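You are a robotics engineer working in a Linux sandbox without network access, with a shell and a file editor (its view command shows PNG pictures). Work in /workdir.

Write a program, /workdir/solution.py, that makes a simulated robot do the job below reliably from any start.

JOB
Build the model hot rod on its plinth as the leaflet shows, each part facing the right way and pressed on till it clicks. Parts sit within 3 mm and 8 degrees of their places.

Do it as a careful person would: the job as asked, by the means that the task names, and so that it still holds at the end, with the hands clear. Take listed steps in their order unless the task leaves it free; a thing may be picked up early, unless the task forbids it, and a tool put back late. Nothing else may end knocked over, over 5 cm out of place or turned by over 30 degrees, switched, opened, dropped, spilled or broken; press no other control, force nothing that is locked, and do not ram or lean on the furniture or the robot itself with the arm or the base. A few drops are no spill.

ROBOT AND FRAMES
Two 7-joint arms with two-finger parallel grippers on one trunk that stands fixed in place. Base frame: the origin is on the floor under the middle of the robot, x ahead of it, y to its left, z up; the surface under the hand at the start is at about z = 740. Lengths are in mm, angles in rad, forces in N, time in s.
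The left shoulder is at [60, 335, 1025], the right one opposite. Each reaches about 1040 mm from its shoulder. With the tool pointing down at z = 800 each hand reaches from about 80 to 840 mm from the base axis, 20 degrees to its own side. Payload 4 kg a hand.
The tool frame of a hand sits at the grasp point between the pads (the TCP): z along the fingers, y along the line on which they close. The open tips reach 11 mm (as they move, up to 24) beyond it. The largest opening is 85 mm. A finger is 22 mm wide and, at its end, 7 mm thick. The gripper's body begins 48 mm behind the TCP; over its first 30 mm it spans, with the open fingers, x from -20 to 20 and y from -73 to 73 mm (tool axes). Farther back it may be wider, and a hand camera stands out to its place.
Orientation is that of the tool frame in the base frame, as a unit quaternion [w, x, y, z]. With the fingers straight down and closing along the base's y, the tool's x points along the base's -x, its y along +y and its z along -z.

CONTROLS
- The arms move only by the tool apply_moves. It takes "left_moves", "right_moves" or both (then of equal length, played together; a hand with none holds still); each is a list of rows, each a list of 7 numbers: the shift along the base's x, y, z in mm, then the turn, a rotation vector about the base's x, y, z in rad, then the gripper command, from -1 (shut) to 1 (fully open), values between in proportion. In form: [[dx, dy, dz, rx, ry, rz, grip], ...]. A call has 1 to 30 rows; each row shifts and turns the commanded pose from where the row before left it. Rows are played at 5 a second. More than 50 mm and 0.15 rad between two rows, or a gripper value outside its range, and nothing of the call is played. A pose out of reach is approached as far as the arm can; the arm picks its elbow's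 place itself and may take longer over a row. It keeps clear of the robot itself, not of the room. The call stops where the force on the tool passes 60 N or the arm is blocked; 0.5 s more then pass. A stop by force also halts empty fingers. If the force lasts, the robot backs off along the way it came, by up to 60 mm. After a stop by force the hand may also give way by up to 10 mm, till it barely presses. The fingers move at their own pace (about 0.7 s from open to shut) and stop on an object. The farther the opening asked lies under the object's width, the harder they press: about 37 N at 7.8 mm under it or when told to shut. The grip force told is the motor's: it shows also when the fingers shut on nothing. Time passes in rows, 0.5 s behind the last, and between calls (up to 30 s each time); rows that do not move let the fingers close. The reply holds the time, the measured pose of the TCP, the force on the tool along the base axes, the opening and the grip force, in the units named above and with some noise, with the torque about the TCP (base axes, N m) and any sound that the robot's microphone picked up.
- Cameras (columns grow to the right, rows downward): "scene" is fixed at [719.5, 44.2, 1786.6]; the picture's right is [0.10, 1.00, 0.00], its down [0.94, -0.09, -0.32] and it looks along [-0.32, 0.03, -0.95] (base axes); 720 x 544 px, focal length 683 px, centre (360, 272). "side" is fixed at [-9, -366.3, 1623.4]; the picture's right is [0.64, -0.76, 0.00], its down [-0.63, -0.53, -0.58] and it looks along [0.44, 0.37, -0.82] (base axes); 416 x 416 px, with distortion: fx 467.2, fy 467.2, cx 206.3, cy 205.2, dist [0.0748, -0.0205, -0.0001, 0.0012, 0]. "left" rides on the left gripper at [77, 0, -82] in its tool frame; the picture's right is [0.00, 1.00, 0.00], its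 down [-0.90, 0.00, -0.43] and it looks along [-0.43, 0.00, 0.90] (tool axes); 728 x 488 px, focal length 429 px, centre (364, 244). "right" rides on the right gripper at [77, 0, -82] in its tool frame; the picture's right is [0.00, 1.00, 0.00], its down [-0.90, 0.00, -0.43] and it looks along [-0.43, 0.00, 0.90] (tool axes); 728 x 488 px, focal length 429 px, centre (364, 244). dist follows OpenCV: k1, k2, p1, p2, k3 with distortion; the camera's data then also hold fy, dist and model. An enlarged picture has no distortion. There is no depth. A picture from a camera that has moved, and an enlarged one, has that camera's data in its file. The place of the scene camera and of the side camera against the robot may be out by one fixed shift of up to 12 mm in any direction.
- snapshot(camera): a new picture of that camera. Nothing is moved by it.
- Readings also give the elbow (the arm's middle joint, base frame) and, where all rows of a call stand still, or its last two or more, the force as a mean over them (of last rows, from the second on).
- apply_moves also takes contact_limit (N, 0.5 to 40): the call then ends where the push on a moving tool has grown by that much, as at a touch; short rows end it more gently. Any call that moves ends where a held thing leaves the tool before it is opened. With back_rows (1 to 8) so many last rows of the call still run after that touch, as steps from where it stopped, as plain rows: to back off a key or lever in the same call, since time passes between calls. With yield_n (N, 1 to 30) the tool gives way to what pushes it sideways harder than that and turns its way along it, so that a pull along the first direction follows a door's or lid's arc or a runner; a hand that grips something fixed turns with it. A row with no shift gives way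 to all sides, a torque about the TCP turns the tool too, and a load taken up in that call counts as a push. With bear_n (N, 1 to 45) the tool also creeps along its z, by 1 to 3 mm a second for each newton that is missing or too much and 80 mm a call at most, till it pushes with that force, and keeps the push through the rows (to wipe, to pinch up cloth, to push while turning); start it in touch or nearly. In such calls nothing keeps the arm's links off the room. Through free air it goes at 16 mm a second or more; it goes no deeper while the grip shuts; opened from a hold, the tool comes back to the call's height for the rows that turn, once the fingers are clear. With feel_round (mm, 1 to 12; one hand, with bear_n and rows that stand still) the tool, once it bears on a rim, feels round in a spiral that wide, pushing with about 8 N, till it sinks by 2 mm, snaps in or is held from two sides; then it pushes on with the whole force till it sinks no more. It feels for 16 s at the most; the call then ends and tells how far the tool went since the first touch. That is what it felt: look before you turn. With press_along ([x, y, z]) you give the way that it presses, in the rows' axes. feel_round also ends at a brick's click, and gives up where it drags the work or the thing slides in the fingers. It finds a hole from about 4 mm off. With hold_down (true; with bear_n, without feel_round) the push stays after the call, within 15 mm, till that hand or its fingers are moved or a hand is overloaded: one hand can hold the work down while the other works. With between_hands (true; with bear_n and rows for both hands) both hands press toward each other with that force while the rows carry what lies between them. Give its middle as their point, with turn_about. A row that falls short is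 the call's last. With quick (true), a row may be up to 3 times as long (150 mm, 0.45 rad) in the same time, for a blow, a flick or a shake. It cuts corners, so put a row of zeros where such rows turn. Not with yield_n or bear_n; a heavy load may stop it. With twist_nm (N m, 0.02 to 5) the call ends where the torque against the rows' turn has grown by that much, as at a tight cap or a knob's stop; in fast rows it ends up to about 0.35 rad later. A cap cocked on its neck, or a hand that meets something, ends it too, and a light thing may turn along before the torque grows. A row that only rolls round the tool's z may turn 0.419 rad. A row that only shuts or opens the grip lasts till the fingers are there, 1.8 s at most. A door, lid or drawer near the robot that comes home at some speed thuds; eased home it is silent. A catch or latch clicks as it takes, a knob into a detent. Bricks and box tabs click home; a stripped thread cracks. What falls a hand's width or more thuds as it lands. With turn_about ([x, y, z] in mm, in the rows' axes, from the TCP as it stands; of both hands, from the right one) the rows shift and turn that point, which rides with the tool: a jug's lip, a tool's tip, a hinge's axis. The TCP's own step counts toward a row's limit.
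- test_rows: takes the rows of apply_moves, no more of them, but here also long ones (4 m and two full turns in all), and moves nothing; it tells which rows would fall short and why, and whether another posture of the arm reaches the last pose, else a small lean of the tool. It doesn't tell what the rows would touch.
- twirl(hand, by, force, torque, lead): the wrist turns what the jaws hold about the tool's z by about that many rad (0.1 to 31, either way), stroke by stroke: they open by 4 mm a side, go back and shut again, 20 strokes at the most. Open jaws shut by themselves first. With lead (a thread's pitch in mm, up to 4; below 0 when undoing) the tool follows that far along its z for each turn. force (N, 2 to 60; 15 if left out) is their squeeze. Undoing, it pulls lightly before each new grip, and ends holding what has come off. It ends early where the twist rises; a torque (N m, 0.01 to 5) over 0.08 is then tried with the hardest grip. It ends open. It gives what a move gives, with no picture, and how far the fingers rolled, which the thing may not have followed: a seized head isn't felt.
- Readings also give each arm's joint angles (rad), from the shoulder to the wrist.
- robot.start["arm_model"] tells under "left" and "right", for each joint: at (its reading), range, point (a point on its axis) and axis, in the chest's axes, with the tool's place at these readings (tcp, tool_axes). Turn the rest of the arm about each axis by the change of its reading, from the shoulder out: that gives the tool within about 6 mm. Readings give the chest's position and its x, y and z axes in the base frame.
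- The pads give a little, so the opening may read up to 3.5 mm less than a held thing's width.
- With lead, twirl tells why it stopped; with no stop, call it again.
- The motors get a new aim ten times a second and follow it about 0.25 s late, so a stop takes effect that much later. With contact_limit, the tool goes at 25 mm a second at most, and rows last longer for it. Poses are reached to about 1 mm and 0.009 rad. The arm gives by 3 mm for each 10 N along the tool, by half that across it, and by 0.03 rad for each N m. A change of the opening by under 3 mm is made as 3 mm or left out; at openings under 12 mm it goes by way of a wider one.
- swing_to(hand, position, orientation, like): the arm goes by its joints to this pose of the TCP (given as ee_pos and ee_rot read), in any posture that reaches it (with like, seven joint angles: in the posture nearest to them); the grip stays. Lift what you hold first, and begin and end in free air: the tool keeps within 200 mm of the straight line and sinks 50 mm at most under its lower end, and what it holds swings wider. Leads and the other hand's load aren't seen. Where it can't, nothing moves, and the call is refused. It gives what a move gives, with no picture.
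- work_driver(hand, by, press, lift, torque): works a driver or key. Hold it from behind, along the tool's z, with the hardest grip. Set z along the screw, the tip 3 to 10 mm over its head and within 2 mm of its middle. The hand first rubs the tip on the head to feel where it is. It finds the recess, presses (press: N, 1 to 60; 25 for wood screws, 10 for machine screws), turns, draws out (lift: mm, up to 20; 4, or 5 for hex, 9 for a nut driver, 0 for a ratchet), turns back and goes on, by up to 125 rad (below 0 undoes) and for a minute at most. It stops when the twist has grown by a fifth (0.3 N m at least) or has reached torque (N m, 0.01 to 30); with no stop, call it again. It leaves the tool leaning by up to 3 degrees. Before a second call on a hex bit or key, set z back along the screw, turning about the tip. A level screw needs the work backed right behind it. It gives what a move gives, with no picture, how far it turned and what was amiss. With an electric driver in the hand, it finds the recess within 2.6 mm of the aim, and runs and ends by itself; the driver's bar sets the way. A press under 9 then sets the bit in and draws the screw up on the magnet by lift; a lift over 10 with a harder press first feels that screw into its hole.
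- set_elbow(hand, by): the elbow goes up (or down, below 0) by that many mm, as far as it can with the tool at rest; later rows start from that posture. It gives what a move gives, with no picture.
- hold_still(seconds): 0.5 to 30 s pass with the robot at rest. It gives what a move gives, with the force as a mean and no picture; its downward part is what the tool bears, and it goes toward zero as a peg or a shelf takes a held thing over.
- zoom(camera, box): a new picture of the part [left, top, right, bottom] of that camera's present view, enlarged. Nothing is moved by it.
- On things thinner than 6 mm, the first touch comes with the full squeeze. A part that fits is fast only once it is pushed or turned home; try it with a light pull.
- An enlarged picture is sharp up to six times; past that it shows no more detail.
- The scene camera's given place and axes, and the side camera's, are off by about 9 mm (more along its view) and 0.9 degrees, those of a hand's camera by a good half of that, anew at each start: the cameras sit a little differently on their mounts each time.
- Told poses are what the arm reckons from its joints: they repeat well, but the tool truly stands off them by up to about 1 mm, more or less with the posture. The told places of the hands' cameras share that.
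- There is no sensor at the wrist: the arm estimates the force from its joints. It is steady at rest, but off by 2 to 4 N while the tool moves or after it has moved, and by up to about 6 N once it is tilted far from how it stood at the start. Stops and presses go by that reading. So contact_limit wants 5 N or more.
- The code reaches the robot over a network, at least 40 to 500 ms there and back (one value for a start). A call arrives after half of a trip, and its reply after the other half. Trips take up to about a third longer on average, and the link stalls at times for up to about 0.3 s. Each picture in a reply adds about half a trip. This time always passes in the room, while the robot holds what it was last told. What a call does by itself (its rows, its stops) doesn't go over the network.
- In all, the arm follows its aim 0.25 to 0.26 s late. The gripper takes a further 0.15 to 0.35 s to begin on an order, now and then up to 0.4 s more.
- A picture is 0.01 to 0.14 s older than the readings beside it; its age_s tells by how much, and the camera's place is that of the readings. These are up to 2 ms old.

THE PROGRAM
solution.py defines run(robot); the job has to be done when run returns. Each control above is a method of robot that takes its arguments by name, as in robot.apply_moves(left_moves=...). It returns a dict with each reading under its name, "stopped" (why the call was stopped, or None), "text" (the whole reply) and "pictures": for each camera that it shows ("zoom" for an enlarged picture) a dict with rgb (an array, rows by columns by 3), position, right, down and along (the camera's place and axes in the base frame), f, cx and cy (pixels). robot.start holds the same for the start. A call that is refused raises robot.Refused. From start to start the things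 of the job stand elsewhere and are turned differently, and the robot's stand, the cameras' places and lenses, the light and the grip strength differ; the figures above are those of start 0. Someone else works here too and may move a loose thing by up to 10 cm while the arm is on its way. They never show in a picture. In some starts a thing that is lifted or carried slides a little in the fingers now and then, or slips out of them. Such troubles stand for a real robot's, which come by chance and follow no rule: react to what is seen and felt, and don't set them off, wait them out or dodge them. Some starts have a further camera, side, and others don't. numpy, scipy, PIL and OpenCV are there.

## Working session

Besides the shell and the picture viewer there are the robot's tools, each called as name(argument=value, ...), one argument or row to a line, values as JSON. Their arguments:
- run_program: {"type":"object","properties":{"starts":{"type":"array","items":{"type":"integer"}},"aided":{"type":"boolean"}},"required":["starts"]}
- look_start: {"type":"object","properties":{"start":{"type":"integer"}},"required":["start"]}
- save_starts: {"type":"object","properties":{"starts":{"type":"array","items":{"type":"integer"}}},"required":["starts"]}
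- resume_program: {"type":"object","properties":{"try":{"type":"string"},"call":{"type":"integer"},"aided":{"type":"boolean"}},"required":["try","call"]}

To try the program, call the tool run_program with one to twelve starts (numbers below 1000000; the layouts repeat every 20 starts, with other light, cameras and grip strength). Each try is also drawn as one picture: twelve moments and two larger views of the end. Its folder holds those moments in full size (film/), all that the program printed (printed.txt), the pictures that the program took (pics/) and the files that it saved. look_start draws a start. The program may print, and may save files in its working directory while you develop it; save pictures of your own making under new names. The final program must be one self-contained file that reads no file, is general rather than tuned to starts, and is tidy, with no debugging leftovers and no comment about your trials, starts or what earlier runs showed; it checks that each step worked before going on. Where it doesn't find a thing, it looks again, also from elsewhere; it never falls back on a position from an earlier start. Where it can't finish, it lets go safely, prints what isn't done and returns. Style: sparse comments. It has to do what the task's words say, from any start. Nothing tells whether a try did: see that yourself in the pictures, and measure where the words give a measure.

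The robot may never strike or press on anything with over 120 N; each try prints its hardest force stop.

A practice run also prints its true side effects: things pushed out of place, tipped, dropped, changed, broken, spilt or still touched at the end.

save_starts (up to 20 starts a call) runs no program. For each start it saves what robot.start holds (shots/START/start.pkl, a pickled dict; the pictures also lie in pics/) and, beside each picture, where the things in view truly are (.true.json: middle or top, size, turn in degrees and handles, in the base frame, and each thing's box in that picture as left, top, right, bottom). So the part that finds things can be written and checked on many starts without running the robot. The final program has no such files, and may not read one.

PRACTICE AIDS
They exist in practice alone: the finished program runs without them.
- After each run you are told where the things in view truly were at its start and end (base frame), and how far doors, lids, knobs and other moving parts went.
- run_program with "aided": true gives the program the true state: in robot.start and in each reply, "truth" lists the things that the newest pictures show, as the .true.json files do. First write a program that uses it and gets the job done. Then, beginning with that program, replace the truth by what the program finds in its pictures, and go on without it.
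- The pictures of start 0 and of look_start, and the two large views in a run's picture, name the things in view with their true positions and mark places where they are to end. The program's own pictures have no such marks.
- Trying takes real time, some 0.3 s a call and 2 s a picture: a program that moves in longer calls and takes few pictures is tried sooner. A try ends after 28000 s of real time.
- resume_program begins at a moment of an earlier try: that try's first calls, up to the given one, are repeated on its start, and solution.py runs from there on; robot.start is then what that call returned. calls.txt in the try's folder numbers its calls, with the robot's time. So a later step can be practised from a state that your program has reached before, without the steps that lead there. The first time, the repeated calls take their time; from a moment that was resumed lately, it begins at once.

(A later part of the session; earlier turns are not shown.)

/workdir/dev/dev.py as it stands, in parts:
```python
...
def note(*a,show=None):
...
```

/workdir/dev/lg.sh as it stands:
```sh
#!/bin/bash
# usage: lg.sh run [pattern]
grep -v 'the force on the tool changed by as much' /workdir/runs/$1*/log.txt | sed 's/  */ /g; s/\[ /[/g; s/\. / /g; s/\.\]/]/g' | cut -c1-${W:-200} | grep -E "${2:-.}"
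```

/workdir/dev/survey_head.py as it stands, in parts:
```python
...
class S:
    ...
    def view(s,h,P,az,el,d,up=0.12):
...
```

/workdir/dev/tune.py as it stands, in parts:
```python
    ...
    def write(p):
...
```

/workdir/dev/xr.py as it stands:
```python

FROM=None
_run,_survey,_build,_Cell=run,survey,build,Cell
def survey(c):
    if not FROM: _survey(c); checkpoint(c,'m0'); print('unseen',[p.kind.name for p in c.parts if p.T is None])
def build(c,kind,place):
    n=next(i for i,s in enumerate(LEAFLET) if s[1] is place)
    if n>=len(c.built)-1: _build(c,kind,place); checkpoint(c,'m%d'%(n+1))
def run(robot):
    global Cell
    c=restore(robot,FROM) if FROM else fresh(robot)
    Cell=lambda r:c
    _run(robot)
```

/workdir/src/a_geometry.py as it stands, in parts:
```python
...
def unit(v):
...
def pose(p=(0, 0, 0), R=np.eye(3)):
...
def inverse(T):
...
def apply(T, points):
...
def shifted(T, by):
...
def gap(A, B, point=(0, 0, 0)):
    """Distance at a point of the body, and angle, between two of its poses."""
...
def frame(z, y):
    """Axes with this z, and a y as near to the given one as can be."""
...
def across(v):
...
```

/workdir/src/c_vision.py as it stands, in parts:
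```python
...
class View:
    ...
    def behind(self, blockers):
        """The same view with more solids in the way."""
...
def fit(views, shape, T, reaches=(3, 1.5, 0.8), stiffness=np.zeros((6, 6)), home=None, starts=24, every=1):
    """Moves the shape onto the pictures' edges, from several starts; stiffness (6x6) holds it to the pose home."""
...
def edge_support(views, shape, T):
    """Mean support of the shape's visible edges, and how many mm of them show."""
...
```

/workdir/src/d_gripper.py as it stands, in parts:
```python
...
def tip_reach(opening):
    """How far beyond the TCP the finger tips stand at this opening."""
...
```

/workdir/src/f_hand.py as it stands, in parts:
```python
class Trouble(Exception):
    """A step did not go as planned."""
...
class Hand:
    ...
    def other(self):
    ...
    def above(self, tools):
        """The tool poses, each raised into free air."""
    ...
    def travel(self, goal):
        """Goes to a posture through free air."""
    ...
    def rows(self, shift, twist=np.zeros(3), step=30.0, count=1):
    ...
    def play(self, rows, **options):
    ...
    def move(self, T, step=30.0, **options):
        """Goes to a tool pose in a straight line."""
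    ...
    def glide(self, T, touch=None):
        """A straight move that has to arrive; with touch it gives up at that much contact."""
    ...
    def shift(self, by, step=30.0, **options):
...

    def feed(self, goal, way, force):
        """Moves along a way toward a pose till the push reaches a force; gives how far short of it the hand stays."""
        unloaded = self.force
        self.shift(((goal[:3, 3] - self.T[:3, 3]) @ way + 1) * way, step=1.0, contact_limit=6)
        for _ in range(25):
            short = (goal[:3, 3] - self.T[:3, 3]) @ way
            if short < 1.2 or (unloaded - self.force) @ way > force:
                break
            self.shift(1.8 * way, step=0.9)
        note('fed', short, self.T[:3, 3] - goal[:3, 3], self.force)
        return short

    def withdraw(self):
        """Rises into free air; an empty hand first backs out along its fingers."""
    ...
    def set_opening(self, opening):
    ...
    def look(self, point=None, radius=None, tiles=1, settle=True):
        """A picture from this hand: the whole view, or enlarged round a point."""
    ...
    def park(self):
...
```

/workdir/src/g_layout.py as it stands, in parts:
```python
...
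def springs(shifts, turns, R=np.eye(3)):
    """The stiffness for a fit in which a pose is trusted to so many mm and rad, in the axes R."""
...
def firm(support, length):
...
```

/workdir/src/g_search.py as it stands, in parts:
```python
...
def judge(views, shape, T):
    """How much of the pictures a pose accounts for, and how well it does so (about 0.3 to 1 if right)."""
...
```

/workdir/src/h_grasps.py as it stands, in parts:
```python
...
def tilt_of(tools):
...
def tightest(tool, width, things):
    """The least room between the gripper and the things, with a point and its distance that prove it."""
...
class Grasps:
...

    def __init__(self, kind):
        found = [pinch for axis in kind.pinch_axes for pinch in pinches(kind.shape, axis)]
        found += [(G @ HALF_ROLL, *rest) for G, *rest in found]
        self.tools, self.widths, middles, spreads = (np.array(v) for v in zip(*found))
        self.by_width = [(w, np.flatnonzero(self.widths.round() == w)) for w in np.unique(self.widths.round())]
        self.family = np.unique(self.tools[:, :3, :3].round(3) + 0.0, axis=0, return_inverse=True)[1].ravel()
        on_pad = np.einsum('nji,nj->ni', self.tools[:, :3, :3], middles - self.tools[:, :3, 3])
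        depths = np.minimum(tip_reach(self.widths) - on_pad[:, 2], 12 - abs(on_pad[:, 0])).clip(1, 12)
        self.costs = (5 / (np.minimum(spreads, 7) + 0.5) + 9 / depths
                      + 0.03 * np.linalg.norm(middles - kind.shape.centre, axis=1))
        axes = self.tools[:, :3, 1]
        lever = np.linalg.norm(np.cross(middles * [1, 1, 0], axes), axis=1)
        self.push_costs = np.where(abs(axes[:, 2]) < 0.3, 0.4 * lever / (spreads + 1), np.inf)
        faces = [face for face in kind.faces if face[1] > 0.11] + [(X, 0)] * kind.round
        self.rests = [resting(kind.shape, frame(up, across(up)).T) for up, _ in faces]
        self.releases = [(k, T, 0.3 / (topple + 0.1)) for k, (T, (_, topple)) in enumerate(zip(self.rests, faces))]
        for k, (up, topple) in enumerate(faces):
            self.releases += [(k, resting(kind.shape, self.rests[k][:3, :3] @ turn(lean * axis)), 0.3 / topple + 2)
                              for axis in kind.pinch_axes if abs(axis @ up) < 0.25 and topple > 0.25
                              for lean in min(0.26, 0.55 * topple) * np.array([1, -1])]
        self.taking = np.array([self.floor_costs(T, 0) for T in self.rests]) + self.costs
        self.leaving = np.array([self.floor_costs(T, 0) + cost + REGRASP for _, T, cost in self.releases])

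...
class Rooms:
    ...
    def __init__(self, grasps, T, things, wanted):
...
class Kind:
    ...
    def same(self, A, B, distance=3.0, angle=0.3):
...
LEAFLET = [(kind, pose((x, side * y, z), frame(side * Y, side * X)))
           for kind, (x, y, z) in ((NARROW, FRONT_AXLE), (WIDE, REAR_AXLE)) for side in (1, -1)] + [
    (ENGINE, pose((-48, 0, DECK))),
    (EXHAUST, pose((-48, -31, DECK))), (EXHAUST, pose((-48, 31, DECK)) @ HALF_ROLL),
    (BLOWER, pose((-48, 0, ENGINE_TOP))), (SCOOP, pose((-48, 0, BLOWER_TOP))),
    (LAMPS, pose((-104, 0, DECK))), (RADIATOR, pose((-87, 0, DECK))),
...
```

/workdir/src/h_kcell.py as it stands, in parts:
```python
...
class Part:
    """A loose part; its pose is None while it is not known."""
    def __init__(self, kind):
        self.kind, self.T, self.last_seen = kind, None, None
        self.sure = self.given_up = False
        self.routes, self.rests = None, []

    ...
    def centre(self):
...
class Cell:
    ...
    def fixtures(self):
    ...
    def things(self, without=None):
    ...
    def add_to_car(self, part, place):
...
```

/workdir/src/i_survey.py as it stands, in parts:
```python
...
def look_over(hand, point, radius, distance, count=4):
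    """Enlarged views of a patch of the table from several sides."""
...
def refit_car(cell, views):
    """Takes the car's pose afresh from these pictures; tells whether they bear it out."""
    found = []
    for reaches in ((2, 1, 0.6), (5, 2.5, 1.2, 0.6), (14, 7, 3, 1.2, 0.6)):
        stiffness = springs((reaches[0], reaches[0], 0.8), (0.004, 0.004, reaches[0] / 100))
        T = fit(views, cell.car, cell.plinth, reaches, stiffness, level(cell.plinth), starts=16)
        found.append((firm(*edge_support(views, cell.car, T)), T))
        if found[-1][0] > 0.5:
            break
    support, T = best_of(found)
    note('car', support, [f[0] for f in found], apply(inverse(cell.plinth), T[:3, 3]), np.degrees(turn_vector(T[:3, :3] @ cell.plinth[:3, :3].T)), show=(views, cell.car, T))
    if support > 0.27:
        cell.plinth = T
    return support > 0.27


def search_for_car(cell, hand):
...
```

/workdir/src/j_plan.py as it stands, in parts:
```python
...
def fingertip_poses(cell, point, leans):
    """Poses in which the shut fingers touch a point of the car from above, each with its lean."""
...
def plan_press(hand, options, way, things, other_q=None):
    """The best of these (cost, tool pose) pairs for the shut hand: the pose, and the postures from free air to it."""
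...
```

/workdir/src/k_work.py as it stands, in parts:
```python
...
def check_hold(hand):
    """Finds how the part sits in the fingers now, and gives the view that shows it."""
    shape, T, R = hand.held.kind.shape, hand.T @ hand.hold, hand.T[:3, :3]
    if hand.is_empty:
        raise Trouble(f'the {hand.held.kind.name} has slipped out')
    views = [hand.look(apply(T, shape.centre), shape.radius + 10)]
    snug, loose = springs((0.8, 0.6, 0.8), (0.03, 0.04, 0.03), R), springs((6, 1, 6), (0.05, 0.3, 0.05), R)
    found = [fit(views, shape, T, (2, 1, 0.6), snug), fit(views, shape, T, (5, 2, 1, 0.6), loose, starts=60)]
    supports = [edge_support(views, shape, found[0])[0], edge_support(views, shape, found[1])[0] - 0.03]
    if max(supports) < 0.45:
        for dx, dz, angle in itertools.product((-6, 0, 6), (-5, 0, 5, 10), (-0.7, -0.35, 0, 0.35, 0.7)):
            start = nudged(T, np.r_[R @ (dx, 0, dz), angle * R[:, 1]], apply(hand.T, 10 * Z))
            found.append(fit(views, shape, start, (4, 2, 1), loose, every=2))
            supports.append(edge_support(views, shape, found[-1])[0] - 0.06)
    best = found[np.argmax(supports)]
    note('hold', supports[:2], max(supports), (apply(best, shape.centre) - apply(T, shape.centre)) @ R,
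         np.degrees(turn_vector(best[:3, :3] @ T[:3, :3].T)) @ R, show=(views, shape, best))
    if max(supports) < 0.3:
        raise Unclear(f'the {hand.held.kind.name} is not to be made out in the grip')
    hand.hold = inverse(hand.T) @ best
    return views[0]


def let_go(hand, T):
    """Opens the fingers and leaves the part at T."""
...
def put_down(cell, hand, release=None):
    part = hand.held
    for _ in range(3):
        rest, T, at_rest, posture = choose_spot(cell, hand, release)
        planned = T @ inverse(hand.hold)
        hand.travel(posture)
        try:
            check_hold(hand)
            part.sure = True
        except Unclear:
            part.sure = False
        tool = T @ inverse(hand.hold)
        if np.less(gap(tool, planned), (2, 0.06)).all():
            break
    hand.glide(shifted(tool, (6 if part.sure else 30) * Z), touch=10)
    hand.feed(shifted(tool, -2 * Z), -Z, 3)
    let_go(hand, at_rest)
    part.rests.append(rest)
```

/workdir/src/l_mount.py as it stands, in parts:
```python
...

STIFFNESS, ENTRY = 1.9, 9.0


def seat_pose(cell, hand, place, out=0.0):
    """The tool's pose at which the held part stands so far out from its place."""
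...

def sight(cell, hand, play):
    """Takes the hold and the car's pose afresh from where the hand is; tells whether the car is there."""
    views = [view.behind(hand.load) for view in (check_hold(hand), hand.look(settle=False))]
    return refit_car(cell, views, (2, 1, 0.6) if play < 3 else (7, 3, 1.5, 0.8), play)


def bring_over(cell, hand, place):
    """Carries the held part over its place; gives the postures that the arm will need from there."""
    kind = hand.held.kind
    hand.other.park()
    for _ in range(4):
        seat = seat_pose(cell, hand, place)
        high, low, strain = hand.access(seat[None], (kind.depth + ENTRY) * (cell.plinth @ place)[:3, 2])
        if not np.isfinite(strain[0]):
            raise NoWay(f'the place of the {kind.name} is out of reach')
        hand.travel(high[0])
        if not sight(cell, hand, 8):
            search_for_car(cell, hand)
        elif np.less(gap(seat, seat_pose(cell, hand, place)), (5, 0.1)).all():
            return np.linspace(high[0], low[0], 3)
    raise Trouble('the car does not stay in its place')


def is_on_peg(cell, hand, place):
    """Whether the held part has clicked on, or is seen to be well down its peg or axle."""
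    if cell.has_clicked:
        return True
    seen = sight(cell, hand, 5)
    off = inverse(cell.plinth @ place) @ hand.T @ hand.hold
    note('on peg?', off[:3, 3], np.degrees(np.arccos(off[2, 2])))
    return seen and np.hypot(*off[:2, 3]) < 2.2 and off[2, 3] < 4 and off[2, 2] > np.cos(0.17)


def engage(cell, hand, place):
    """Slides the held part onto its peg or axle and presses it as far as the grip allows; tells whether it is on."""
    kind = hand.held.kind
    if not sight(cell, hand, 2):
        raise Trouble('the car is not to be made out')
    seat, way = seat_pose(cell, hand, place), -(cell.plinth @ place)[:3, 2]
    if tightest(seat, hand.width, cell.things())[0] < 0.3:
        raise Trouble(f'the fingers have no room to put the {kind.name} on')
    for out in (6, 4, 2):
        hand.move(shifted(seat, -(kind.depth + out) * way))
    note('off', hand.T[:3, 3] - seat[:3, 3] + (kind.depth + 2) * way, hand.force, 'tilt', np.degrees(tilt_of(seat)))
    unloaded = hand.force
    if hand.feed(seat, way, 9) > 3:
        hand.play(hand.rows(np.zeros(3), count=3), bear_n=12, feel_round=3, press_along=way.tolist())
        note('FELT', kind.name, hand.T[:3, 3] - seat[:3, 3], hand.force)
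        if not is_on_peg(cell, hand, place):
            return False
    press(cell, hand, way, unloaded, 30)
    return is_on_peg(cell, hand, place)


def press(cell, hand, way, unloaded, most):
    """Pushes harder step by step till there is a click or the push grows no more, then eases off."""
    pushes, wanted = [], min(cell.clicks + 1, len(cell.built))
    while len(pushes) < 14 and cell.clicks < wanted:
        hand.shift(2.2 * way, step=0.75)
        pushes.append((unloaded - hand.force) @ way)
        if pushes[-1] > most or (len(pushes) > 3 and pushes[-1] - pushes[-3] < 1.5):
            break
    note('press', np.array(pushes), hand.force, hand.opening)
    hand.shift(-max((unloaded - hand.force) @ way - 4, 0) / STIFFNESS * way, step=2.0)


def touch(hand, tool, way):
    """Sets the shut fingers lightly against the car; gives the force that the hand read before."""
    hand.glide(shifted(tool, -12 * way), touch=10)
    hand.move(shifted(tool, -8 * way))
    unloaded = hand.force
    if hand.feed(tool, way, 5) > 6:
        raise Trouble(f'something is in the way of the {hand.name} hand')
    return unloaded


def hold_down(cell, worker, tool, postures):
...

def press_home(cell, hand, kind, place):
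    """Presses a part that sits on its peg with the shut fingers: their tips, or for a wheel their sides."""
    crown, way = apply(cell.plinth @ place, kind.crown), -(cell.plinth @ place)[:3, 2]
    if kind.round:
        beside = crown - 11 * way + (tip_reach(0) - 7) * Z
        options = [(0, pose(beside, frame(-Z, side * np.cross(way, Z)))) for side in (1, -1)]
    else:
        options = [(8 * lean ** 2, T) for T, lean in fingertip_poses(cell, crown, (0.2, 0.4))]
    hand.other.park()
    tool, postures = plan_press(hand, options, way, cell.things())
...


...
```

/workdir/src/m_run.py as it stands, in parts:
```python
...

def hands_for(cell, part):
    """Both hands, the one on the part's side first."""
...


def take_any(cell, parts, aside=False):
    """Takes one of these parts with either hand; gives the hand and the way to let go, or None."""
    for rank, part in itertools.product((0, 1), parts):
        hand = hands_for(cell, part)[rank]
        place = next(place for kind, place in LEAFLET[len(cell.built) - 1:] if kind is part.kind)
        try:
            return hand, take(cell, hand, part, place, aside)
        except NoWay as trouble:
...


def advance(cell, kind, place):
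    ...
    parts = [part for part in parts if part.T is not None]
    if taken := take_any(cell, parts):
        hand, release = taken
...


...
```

```bash
cd /workdir; python3 - <<'EOF'
def sub(p,a,b,new):
    s=open(p).read(); i=s.index(a); j=s.index(b,i) if b else len(s); open(p,'w').write(s[:i]+new+s[j:])
def rep(p,old,new):
    s=open(p).read(); assert old in s,(p,old); open(p,'w').write(s.replace(old,new))
rep('src/i_survey.py',"found.append((firm(*edge_support(views, cell.car, T)), T))\n        if found[-1][0] > 0.5:","found.append((firm(*edge_support(views, cell.car, T)) - 0.03 * len(found), T))\n        if found[-1][0] > 0.5:")
sub('src/k_work.py',"    snug, loose = springs","    if max(supports) < 0.45:",'''    ray = np.r_[unit(apply(T, shape.centre) - views[0].eye), 0, 0, 0]
    snug, loose = springs((0.8, 0.6, 0.8), (0.03, 0.04, 0.03), R), springs((6, 1, 6), (0.05, 0.3, 0.05), R)
    as_far = 150 * np.outer(ray, ray)
    found = [fit(views, shape, T, (2, 1, 0.6), snug + as_far)]
    found += [fit(views, shape, T, (5, 2, 1, 0.6), stiffness, starts=60) for stiffness in (loose + as_far, loose)]
    supports = [edge_support(views, shape, guess)[0] - doubt for guess, doubt in zip(found, (0, 0.02, 0.1))]
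''')
rep('src/k_work.py',"supports.append(edge_support(views, shape, found[-1])[0] - 0.06)","supports.append(edge_support(views, shape, found[-1])[0] - 0.1)")
rep('src/k_work.py',"supports[:2]","supports[:3]")
rep('src/k_work.py',"    if max(supports) < 0.3:","    if max(supports) < 0.28:")
rep('src/h_grasps.py',"0.4 * lever / (spreads + 1), np.inf)\n","0.4 * lever / (spreads + 1), np.inf)\n        self.push_costs += 4 * kind.round * (self.tools[:, 2, 0] < 0)  # a camera over the car is in the other hand's way\n")
p='src/l_mount.py'
rep(p,"STIFFNESS, ENTRY = 1.9, 9.0\n","STIFFNESS, ENTRY = 1.9, 9.0\nAIMS = 1.4 * np.array([(0, 0), (1, 0), (-1, 0), (0, 1), (0, -1), (0, 0), (1, 1), (-1, -1), (1, -1), (-1, 1)])\n")
sub(p,"def sight(","def bring_over",'''def sight(cell, hand):
    """Takes the hold and the car's pose afresh from where the hand is; tells whether the car is there."""
    return refit_car(cell, [view.behind(hand.load) for view in (check_hold(hand), hand.look(settle=False))])


''')
rep(p,"sight(cell, hand, 8)","sight(cell, hand)"); rep(p,"sight(cell, hand, 5)","sight(cell, hand)")
sub(p,"def engage(","def press(",'''def wiggle(hand, seat, way, depth):
    """Goes over the end of the peg in small circles, so that the socket finds it."""
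    t, u = np.linspace(0, 1, 31)[1:, None], across(way)
    circles = np.cos(6 * np.pi * t) * u + np.sin(6 * np.pi * t) * np.cross(way, u)
    path = seat[:3, 3] - (depth + 1.3 - 4.2 * t) * way + np.minimum(1.8, 22 * np.minimum(t, 1 - t)) * circles
    hand.play([hand.rows(step)[0] for step in np.diff(np.vstack([hand.T[:3, 3], path]), axis=0)])


def engage(cell, hand, place, aim):
    """Slides the held part onto its peg or axle and presses it as far as the grip allows; tells whether it is on."""
    kind = hand.held.kind
    if not sight(cell, hand):
        raise Trouble('the car is not to be made out')
    seat, way = seat_pose(cell, hand, place), -(cell.plinth @ place)[:3, 2]
    if tightest(seat, hand.width, cell.things())[0] < 0.3:
        raise Trouble(f'the fingers have no room to put the {kind.name} on')
    seat = shifted(seat, frame(way, seat[:3, 1])[:, :2] @ aim)
    for out in (5, 2):
        hand.move(shifted(seat, -(kind.depth + out) * way))
    note('off', aim, hand.T[:3, 3] - seat[:3, 3] + (kind.depth + 2) * way, hand.force, 'tilt', np.degrees(tilt_of(seat)))
    unloaded = hand.force
    wiggle(hand, seat, way, kind.depth)
    if hand.feed(seat, way, unloaded, 9) > max(kind.depth - 4, 2.9) and not cell.has_clicked:
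        note('MISSED', kind.name)
        return False
    press(cell, hand, way, unloaded, 30)
    return is_on_peg(cell, hand, place)


''')
rep(p,"hand.feed(tool, way, 5) > 6","hand.feed(tool, way, unloaded, 5) > 6")
rep('src/k_work.py',"hand.feed(shifted(tool, -2 * Z), -Z, 3)","hand.feed(shifted(tool, -2 * Z), -Z, hand.force, 3)")
sub('src/f_hand.py',"    def feed(","        for _ in range(25):",'''    def feed(self, goal, way, unloaded, force):
        """Moves along a way toward a pose till the push reaches a force; gives how far short of it the hand stays."""
        if (short := (goal[:3, 3] - self.T[:3, 3]) @ way) > 5:
            self.shift((short + 1) * way, step=1.0, contact_limit=6)
''')
sub(p,"def press_home(",None,'''def hands_for(cell, part, place):
    """Both hands, first the one on the side where the part lies; for a wheel, on the side where it goes on."""
    y = apply(cell.plinth @ place, 40 * Z)[1] - cell.plinth[1, 3] if part.kind.round else part.centre[1] - cell.plinth[1, 3] / 2
    return sorted(cell.hands.values(), key=lambda hand: -hand.side * y)


def press_home(cell, hand, kind, place):
    """Presses a part that sits on its peg with the shut fingers: their tips, or for a wheel their sides."""
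    crown, way = apply(cell.plinth @ place, kind.crown), -(cell.plinth @ place)[:3, 2]
    if kind.round:
        beside = crown - 11 * way + (tip_reach(0) - 7) * Z
        options = [(2 * side, pose(beside, frame(-Z, side * np.cross(way, Z)))) for side in (1, -1)]
    else:
        options = [(8 * lean ** 2, T) for T, lean in fingertip_poses(cell, crown, (0.2, 0.4))]
    hand.other.park()
    tool, postures = plan_press(hand, options, way, cell.things())
    hand.set_opening(0)
    hand.travel(postures[0])
    if kind.round:
        hold_down(cell, hand, tool, postures)
    press(cell, hand, way, touch(hand, tool, way), 36)
    hand.withdraw()
    hand.other.withdraw()


def mount(cell, hand, place):
    kind = hand.held.kind
    postures, entry = bring_over(cell, hand, place), kind.depth + ENTRY
    if kind.round:
        hold_down(cell, hand, seat_pose(cell, hand, place), postures)
    hand.glide(hand.above([seat_pose(cell, hand, place, entry)])[0])
    hand.glide(seat_pose(cell, hand, place, entry), touch=10)
    for aim in AIMS:
        if engage(cell, hand, place, aim):
            let_go(hand, cell.plinth @ place)
            hand.other.withdraw()
            return
        out = (inverse(cell.plinth @ place) @ hand.T @ hand.hold)[2, 3]
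        hand.shift((entry + 2 - out) * (cell.plinth @ place)[:3, 2], step=4.0)
    raise Trouble(f'the {kind.name} does not go onto its peg')


def sits(cell, hand, part, place):
    """Whether this hand's camera shows the part in its place, or all but pressed into it."""
    kind = part.kind
    if not refit_car(cell, [hand.look().behind([(kind.shape, part.T)])]):
        search_for_car(cell, hand)
    part.T = cell.plinth @ place
    views = [hand.look(part.centre, kind.shape.radius + 15).behind(cell.fixtures())]
    T = fit(views, kind.shape, part.T, (3, 1.5, 0.8), springs(2, 0.1))
    note('sits', kind.name, cell.has_clicked, judge(views, kind.shape, T)[1], inverse(part.T) @ T, show=(views, kind.shape, T))
    return judge(views, kind.shape, T)[1] > 0.3 and kind.same(T, part.T, 2.5, 0.09)


def secure(cell, hand, part, place):
    """Sees to it that the part has clicked on and sits in its place, and that none has popped out again."""
    kind = part.kind
    earlier = sorted(LEAFLET[:len(cell.built) - 1], key=lambda step: gap(step[1], place)[0])
    in_place = sits(cell, hand, part, place)
    for suspect in [(kind, place)] * 2 + earlier * cell.popped:
        if cell.has_clicked:
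            break
        part.presses += 1
        for hand in hands_for(cell, Part(suspect[0], cell.plinth @ suspect[1]), suspect[1]):
            with suppress(NoWay):
                press_home(cell, hand, *suspect)
                in_place = sits(cell, hand, part, place)
                break
    note('MOUNTED', kind.name, cell.has_clicked, in_place, cell.plinth[:2, 3])
    if not (cell.has_clicked or in_place):
        part.T = None
        raise Trouble(f'the {kind.name} has not clicked on')
    cell.add_to_car(part, place)
''')
rep('src/h_kcell.py',"    def __init__(self, kind):\n        self.kind, self.T, self.last_seen = kind, None, None","    def __init__(self, kind, T=None):\n        self.kind, self.T, self.last_seen = kind, T, None")
rep('src/h_kcell.py',"self.routes, self.rests = None, []","self.routes, self.rests, self.presses = None, [], 0")
p='src/m_run.py'
sub(p,"def hands_for(","def take_any(","")
rep(p,'''        hand = hands_for(cell, part)[rank]
        place = next(place for kind, place in LEAFLET[len(cell.built) - 1:] if kind is part.kind)
''','''        place = next(place for kind, place in LEAFLET[len(cell.built) - 1:] if kind is part.kind)
        hand = hands_for(cell, part, place)[rank]
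''')
rep(p,'''    if taken := take_any(cell, parts):''','''    for part in parts:
        if kind.same(part.T, cell.plinth @ place, 5, 0.15) and (cell.has_clicked or part.presses < 4):
            hand = hands_for(cell, part, place)[0]
            look_over(hand, part.centre, 60, 220, count=1)
            secure(cell, hand, part, place)
            return True
    if taken := take_any(cell, parts):''')
EOF
grep -n -A6 '^def frame' src/a_geometry.py; sed -i "s/grep -v 'the force on the tool changed by as much'/grep -v '! apply_moves.*the force on the tool changed by as much'/" dev/lg.sh; ./mk.sh dev/xr.py
```

```text
68:def frame(z, y):
69-    """Axes with this z, and a y as near to the given one as can be."""
70-    z = unit(z)
71-    x = unit(np.cross(y, z))
72-    return np.stack([x, np.cross(z, x), z], axis=-1)
73-
74-
```

run_program(
  starts=[1,2,3,4],
)

```text
start 1: the program ran to its end; ended at 2727 s after 1440 calls; force stops 0; side effects: none; picture: runs/025_start1/film.png
truly, at the start (base frame, mm): chassis plinth middle [399.0, 83.0, 767.0], turned -157.0 degrees; narrow wheel middle [239.0, 382.0, 768.0], turned -91.0 degrees; narrow wheel middle [237.0, 292.0, 768.0], turned -91.0 degrees; wide wheel middle [256.0, -124.0, 773.0], turned -93.0 degrees; wide wheel middle [251.0, -214.0, 773.0], turned -93.0 degrees; engine block middle [329.0, 305.0, 766.0], turned 63.0 degrees; ribbed blower middle [381.0, 392.0, 758.0], turned -70.0 degrees; air scoop middle [355.0, 446.0, 757.0], turned -90.0 degrees; radiator middle [429.0, 235.0, 753.0], turned -90.0 degrees; headlamp bar middle [479.0, 306.0, 754.0], turned -85.0 degrees; exhaust stack middle [302.0, 421.0, 747.0], turned 99.0 degrees; exhaust stack middle [493.0, 415.0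, 765.0], turned -90.0 degrees; car body middle [326.0, -117.0, 766.0], turned -89.0 degrees; bucket seat middle [501.0, -382.0, 755.0], turned 99.0 degrees; bucket seat middle [308.0, -348.0, 751.0], turned 54.0 degrees; steering column middle [438.0, -302.0, 758.0], turned -52.0 degrees
truly, at the end (base frame, mm): chassis plinth middle [402.0, 63.0, 767.0], turned -148.0 degrees; narrow wheel middle [454.0, 145.0, 777.0], turned -148.0 degrees; narrow wheel middle [499.0, 74.0, 777.0], turned -148.0 degrees; wide wheel middle [315.0, 59.0, 782.0], turned -148.0 degrees; wide wheel middle [362.0, -15.0, 782.0], turned -148.0 degrees; engine block middle [440.0, 87.0, 806.0], turned -147.0 degrees; ribbed blower middle [447.0, 91.0, 828.0], turned -146.0 degrees; air scoop middle [444.0, 89.0, 842.0], turned -147.0 degrees; radiator middle [476.0, 109.0, 811.0], turned -147.0 degrees; headlamp bar middle [490.0, 119.0, 800.0], turned -147.0 degrees; exhaust stack middle [425.0, 117.0, 805.0], turned 32.0 degrees; exhaust stack middle [461.0, 60.0, 805.0], turned -148.0 degrees; car body middle [381.0, 49.0, 807.0], turned -148.0 degrees; bucket seat middle [374.0, 30.0, 819.0], turned -148.0 degrees; bucket seat middle [360.0, 51.0, 819.0], turned -147.0 degrees; steering column middle [384.0, 66.0, 819.0], turned -147.0 degrees
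unseen []
The hot rod is built.

start 2: the program ran to its end; ended at 1380 s after 688 calls; force stops 0; side effects: none; picture: runs/025_start2/film.png
truly, at the start (base frame, mm): chassis plinth middle [482.0, 151.0, 767.0], turned -5.0 degrees; narrow wheel middle [348.0, 463.0, 768.0], turned -88.0 degrees; narrow wheel middle [351.0, 373.0, 768.0], turned -88.0 degrees; wide wheel middle [339.0, -29.0, 773.0], turned -86.0 degrees; wide wheel middle [344.0, -119.0, 773.0], turned -86.0 degrees; engine block middle [544.0, 386.0, 766.0], turned -138.0 degrees; ribbed blower middle [629.0, 399.0, 758.0], turned -58.0 degrees; air scoop middle [555.0, 577.0, 757.0], turned 77.0 degrees; radiator middle [412.0, 444.0, 751.0], turned -180.0 degrees; headlamp bar middle [432.0, 327.0, 752.0], turned -90.0 degrees; exhaust stack middle [403.0, 503.0, 747.0], turned -94.0 degrees; exhaust stack middle [509.0, 524.0, 755.0], turned -81.0 degrees; car body middle [477.0, -68.0, 766.0], turned 85.0 degrees; bucket seat middle [521.0, -274.0, 755.0], turned 102.0 degrees; bucket seat middle [535.0, -164.0, 759.0], turned -81.0 degrees; steering column middle [452.0, -204.0, 758.0], turned -70.0 degrees
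truly, at the end (base frame, mm): chassis plinth middle [506.0, -196.0, 790.0], turned 34.0 degrees; narrow wheel middle [459.0, -285.0, 780.0], turned 20.0 degrees; narrow wheel middle [411.0, -214.0, 807.0], turned 34.0 degrees; wide wheel middle [562.0, -256.0, 756.0], turned 68.0 degrees; wide wheel middle [547.0, -123.0, 823.0], turned 31.0 degrees; engine block middle [544.0, 386.0, 766.0], turned -138.0 degrees; ribbed blower middle [629.0, 399.0, 757.0], turned -58.0 degrees; air scoop middle [555.0, 577.0, 757.0], turned 77.0 degrees; radiator middle [412.0, 444.0, 751.0], turned -180.0 degrees; headlamp bar middle [432.0, 327.0, 752.0], turned -90.0 degrees; exhaust stack middle [403.0, 503.0, 747.0], turned -94.0 degrees; exhaust stack middle [509.0, 524.0, 755.0], turned -81.0 degrees; car body middle [522.0, -80.0, 766.0], turned 108.0 degrees; bucket seat middle [517.0, -273.0, 755.0], turned 24.0 degrees; bucket seat middle [520.0, -152.0, 759.0], turned -70.0 degrees; steering column middle [460.0, -181.0, 759.0], turned -152.0 degrees
unseen []
Not done, because the wide wheel could not be put on. Still to go on: wide wheel, engine block, exhaust, exhaust, blower, air scoop, headlamp bar, radiator, body, steering column, seat, seat, windscreen, tank, roll bar

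start 3: the program ran to its end; ended at 2402 s after 1451 calls; force stops 0; side effects: none; picture: runs/025_start3/film.png
truly, at the start (base frame, mm): chassis plinth middle [599.0, -43.0, 767.0], turned -88.0 degrees; narrow wheel middle [446.0, 280.0, 768.0], turned -88.0 degrees; narrow wheel middle [449.0, 190.0, 768.0], turned -88.0 degrees; wide wheel middle [460.0, -202.0, 773.0], turned -95.0 degrees; wide wheel middle [451.0, -292.0, 773.0], turned -95.0 degrees; engine block middle [598.0, 165.0, 766.0], turned -172.0 degrees; ribbed blower middle [514.0, 282.0, 754.0], turned -89.0 degrees; air scoop middle [524.0, 351.0, 757.0], turned 162.0 degrees; radiator middle [660.0, 250.0, 754.0], turned 59.0 degrees; headlamp bar middle [736.0, 160.0, 750.0], turned -15.0 degrees; exhaust stack middle [610.0, 319.0, 755.0], turned -144.0 degrees; exhaust stack middle [693.0, 315.0, 765.0], turned -90.0 degrees; car body middle [580.0, -255.0, 766.0], turned -90.0 degrees; bucket seat middle [630.0, -434.0, 759.0], turned -77.0 degrees; bucket seat middle [526.0, -370.0, 756.0], turned 64.0 degrees; steering column middle [519.0, -434.0, 755.0], turned -165.0 degrees
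truly, at the end (base frame, mm): chassis plinth middle [593.0, -43.0, 767.0], turned -94.0 degrees; narrow wheel middle [557.0, 48.0, 777.0], turned -94.0 degrees; narrow wheel middle [641.0, 42.0, 777.0], turned -94.0 degrees; wide wheel middle [543.0, -115.0, 782.0], turned -94.0 degrees; wide wheel middle [631.0, -122.0, 782.0], turned -94.0 degrees; engine block middle [596.0, 2.0, 806.0], turned -94.0 degrees; ribbed blower middle [596.0, 10.0, 828.0], turned -94.0 degrees; air scoop middle [596.0, 6.0, 842.0], turned -94.0 degrees; radiator middle [599.0, 44.0, 811.0], turned -94.0 degrees; headlamp bar middle [600.0, 61.0, 800.0], turned -93.0 degrees; exhaust stack middle [562.0, 8.0, 805.0], turned 86.0 degrees; exhaust stack middle [630.0, 3.0, 805.0], turned -94.0 degrees; car body middle [591.0, -69.0, 807.0], turned -94.0 degrees; bucket seat middle [577.0, -84.0, 819.0], turned -95.0 degrees; bucket seat middle [602.0, -86.0, 819.0], turned -94.0 degrees; steering column middle [579.0, -55.0, 819.0], turned -94.0 degrees
unseen []
The hot rod is built.

start 4: the program ran to its end; ended at 3250 s after 1815 calls; force stops 0; side effects: none; picture: runs/025_start4/film.png
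truly, at the start (base frame, mm): chassis plinth middle [403.0, 23.0, 767.0], turned 92.0 degrees; narrow wheel middle [247.0, 286.0, 768.0], turned -90.0 degrees; narrow wheel middle [248.0, 196.0, 768.0], turned -90.0 degrees; wide wheel middle [263.0, -156.0, 773.0], turned -91.0 degrees; wide wheel middle [261.0, -246.0, 773.0], turned -91.0 degrees; engine block middle [328.0, 335.0, 766.0], turned 51.0 degrees; ribbed blower middle [449.0, 222.0, 758.0], turned -87.0 degrees; air scoop middle [474.0, 421.0, 757.0], turned -34.0 degrees; radiator middle [520.0, 191.0, 754.0], turned -47.0 degrees; headlamp bar middle [521.0, 290.0, 754.0], turned 141.0 degrees; exhaust stack middle [447.0, 352.0, 755.0], turned 163.0 degrees; exhaust stack middle [493.0, 365.0, 765.0], turned -90.0 degrees; car body middle [356.0, -239.0, 766.0], turned -4.0 degrees; bucket seat middle [439.0, -366.0, 759.0], turned -130.0 degrees; bucket seat middle [434.0, -326.0, 759.0], turned 12.0 degrees; steering column middle [519.0, -333.0, 755.0], turned 3.0 degrees
truly, at the end (base frame, mm): chassis plinth middle [405.0, 25.0, 767.0], turned 100.0 degrees; narrow wheel middle [461.0, -54.0, 777.0], turned 100.0 degrees; narrow wheel middle [379.0, -69.0, 777.0], turned 100.0 degrees; wide wheel middle [435.0, 107.0, 782.0], turned 100.0 degrees; wide wheel middle [348.0, 92.0, 782.0], turned 100.0 degrees; engine block middle [412.0, -19.0, 806.0], turned 100.0 degrees; ribbed blower middle [414.0, -27.0, 828.0], turned 100.0 degrees; air scoop middle [413.0, -23.0, 842.0], turned 100.0 degrees; radiator middle [520.0, 191.0, 754.0], turned -47.0 degrees; headlamp bar middle [752.0, 304.0, 751.0], turned -53.0 degrees; exhaust stack middle [446.0, -16.0, 805.0], turned -79.0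 degrees; exhaust stack middle [380.0, -28.0, 805.0], turned 100.0 degrees; car body middle [356.0, -239.0, 766.0], turned -4.0 degrees; bucket seat middle [439.0, -366.0, 759.0], turned -130.0 degrees; bucket seat middle [434.0, -326.0, 759.0], turned 12.0 degrees; steering column middle [519.0, -333.0, 755.0], turned 3.0 degrees
unseen []
Not done, because the headlamp bar is nowhere to be seen. Still to go on: headlamp bar, radiator, body, steering column, seat, seat, windscreen, tank, roll bar
```

```bash
cd /workdir; for s in 1 3; do echo == $s; W=110 dev/lg.sh 025_start$s 'TROUBLE|MOUNTED|MISSED|on peg|noway|pop' | cut -d' ' -f1,5- | sed 's/MOUNTED/M/; s/True True/ok/' | tr '\n' ';'; echo; done; W=170 dev/lg.sh 025_start2 | sed -n '/checkpoint m3/,$p' | grep -v examine | head -60
```

```text
== 1
174 M narrow wheel ok [398.6 83.4];240 M narrow wheel ok [398.7 83.4];292 M wide wheel ok [399.4 84 ];324 ! hold_still None pop;338 on peg? [0.12 -0.06 0.09] 0.23;450 M wide wheel True False [401.9 62 ];497 M engine block ok [402.3 62.1];565 MISSED exhaust;575 MISSED exhaust;597 M exhaust ok [402.2 62.7];628 MISSED exhaust;638 MISSED exhaust;658 M exhaust ok [401.6 62.8];672 TROUBLE the blower is not in the grip;683 TROUBLE the blower is not where it was;752 M blower ok [401.8 62.7];794 M air scoop ok [401.9 62.7];897 M headlamp bar ok [402 62.5];966 M radiator ok [401.7 62.2];1011 M body ok [402.6 62.7];1083 MISSED steering column;1105 M steering column ok [402.8 63.1];1153 M seat ok [402.9 63.3];1234 M seat ok [402.2 62.7];1308 M windscreen ok [403.4 63.2];1383 M tank ok [402.7 62.9];1414 MISSED roll bar;1435 M roll bar ok [402.4 63.2];
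== 3
161 M narrow wheel ok [596.6 -41.5];214 M narrow wheel ok [597.3 -41.1];267 M wide wheel ok [589.2 -43.4];321 M wide wheel ok [592.2 -42.3];369 M engine block ok [591.6 -42.6];429 MISSED exhaust;439 MISSED exhaust;464 M exhaust ok [591.1 -42.1];510 M exhaust ok [591.1 -42.6];557 M blower ok [590.3 -42.5];590 MISSED air scoop;600 MISSED air scoop;610 MISSED air scoop;634 M air scoop ok [590.5 -42 ];724 MISSED headlamp bar;734 MISSED headlamp bar;744 MISSED headlamp bar;754 MISSED headlamp bar;765 MISSED headlamp bar;788 M headlamp bar ok [591.2 -42.7];861 M radiator ok [589.9 -41.7];908 M body ok [590.7 -41.5];964 MISSED steering column;982 M steering column ok [591.6 -41 ];1029 M seat ok [592.2 -41.3];1051 TROUBLE the right hand did not get through: stopped in row 1 (right hand): the held thing;1125 M seat ok [593 -41.5];1170 M windscreen ok [592.7 -41.2];1244 M tank ok [591.9 -41.9];1264 TROUBLE the place of the roll bar is out of reach;1272 TROUBLE the right hand did not get through: stopped in row 2 (right hand): the held thin;1321 TROUBLE the right arm was stopped: stopped (right hand): the held thing left the tool; t;1412 MISSED roll bar;1422 MISSED roll bar;1446 M roll bar ok [592.9 -41.5];
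295 t613 r336 v46 == checkpoint m3
297 t619 r338 v46 plan wide wheel right 4.17 up [1 0 0] tilt 0.02 w 49.70 room 12.00 None
305 t633 r345 v48 plan wide wheel right 4.00 up [1 0 0] tilt 0.22 w 49.70 room 12.00 None
310 t644 r348 v48 grip 48.70 49.70 38.30 [-0.4 0.2 3.9]
316 t656 r354 v49 hold (0.77 0.75 0.69) 0.77 [0.4 -0.09 0.33] [0 0.19 -0.08]
317 t656 r355 v50 car 0.53 (0.53) [-0.21 -1.28 -0.21] [0.02 -0.04 -0.15]
317 t656 r356 v50 press plan 2.69 0.91 45.82
322 t671 r363 v50 fed 0.22 [0.95 0.35 0.22] [-1.7 1.8 3.2]
325 t675 r369 v50 ! apply_moves None pop
327 t681 r371 v51 hold (0.70 0.69 0.66) 0.70 [-0.18 -0.06 -0.16] [0.01 0.2 0.14]
328 t681 r372 v52 car 0.40 (0.40 0.35 0.32) [0.33 0.16 -0.3 ] [-0.03 -0.04 -0.13]
330 t685 r375 v52 off [0 0] [-0.04 0.16 0.04] [1.9 -0.3 3.1] tilt 0.35
332 t697 r383 v52 fed 1.15 [0.21 -1.22 -0.36] [-0.8 -3.6 2.5]
336 t701 r388 v52 ! apply_moves None snap
336 t703 r388 v52 press [7.6 11 15.8 18.4] [-7.3 -17.2 7.7] 48.70
339 t706 r391 v53 hold (0.71 0.69 0.67) 0.71 [0.05 -0.05 0.04] [0 0.12 0.04]
340 t706 r392 v54 car 0.43 (0.43 0.39 0.40) [0.17 0.82 -0.04] [0.01 0.02 -0.47]
340 t706 r392 v54 on peg? [-0.52 -0.29 -0.02] 0.73
347 t717 r399 v55 car 0.43 (0.21 0.24 0.43) [2.3 8.7 0.3] [-0 0.1 5.2]
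349 t720 r400 v56 sits wide wheel False 1.01 [0.1 -0.2 0.3][0 0 -0]
350 t724 r401 v56 press plan -2 1.66 0.00
352 t728 r402 v56 press plan 2.29 0.77 45.86
357 t740 r406 v56 fed -0.04 [0.2 0.14 -0.04] [0 1.1 1.3]
361 t751 r412 v56 fed -0.45 [1.1 0.31 -0.31] [-0.2 -1 3.5]
371 t766 r423 v56 press [5.4 8.8 13.7 17.8 20.5 24.4 27.8 30.8 31.2 31.5] [-8.8 -29.2 8.6] 0.00
378 t776 r431 v57 car 0.47 (0.22 0.25 0.47) [3 10.1 0 ] [0 -0 4.6]
380 t778 r432 v58 sits wide wheel False 0.92 [0.1 -0.3 0.2][0 0 -0]
381 t783 r433 v58 press plan -2 1.94 0.00
383 t786 r435 v58 press plan 2.29 0.72 45.82
388 t798 r438 v58 fed -1.02 [0.39 0.26 -1.02] [0.9 -0.3 2 ]
392 t808 r444 v58 fed -0.44 [0.44 0.42 0.86] [1.8 -0.1 2.7]
404 t826 r457 v58 press [5.2 8.4 11.4 15.3 18.4 21.3 24.5 29.8 31 31.9 32.5 33.2] [-3.4 -32.1 9.4] 0.00
411 t836 r464 v59 car 0.50 (0.25 0.50 0.47) [2.6 6.8 0.2] [-0 -0 3.1]
413 t838 r465 v60 sits wide wheel False 0.95 [0.1 -0.3 0.2][0 0 -0]
415 t847 r468 v60 press plan -2 0.32 0.00
418 t853 r470 v60 press plan 2.29 2.00 45.83
426 t881 r480 v60 fed 0.11 [0.26 -0.21 0.11] [-0.4 1.5 3.7]
431 t893 r488 v60 fed 2.00 [0.63 2.01 -0.54] [0.2 7.3 0.2]
435 t898 r492 v60 ! apply_moves None snap
435 t899 r492 v60 press [9.9 12.5 15 17.1] [-0.1 17.2 2.2] 0.00
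439 t904 r497 v60 ! apply_moves None pop
442 t909 r499 v61 car 0.45 (0.17 0.17 0.45) [4.5 -12.4 0.2] [0 0.1 -6.1]
444 t911 r500 v62 sits wide wheel False 0.03 [0.1 -0 0 ][-0 -0 0]
445 t915 r501 v62 press plan -2 2.39 0.00
453 t938 r510 v62 press plan 2.29 0.55 45.84
458 t953 r515 v62 fed -1.35 [0.18 0.06 -1.35] [-1.5 0.5 2.5]
465 t968 r525 v62 fed 1.23 [0.41 -1.28 0.19] [-1.8 -9.3 6.8]
472 t979 r533 v62 press [13.1 17.3 21.2 24.5 28.6 28.9 28.5] [-7.3 -28 13.1] 0.00
479 t988 r541 v63 car 0.59 (0.59) [-0.96 1.67 -0.51] [-0.03 0.05 -1.65]
481 t991 r542 v64 sits wide wheel False 0.25 [-0.9 -0 0.8][-1 2 0]
483 t999 r545 v64 press plan -2 0.53 0.00
486 t1006 r548 v64 press plan 2.29 1.08 45.80
492 t1022 r554 v64 fed -1.13 [0.56 -0.71 -1.13] [0.3 1.1 1 ]
496 t1032 r562 v64 fed 1.14 [0.93 1.04 -0.24] [1.5 6.2 0.6]
504 t1044 r572 v64 press [8.2 11.8 15.9 20.3 24.3 28.5 32.5 36.1] [4.4 37.9 5 ] 0.00
508 t1051 r579 v64 ! apply_moves None pop
511 t1056 r581 v65 car 0.48 (0.48 0.46 0.43) [-0.1 1.24 0.12] [0.01 -0.06 0.08]
513 t1058 r583 v66 sits wide wheel False 0.61 [1.8 1.6 2.1][3 -2 0]
513 t1058 r583 v66 MOUNTED wide wheel False False [485.1 165.8]
513 t1058 r583 v66 TROUBLE the wide wheel has not clicked on
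```

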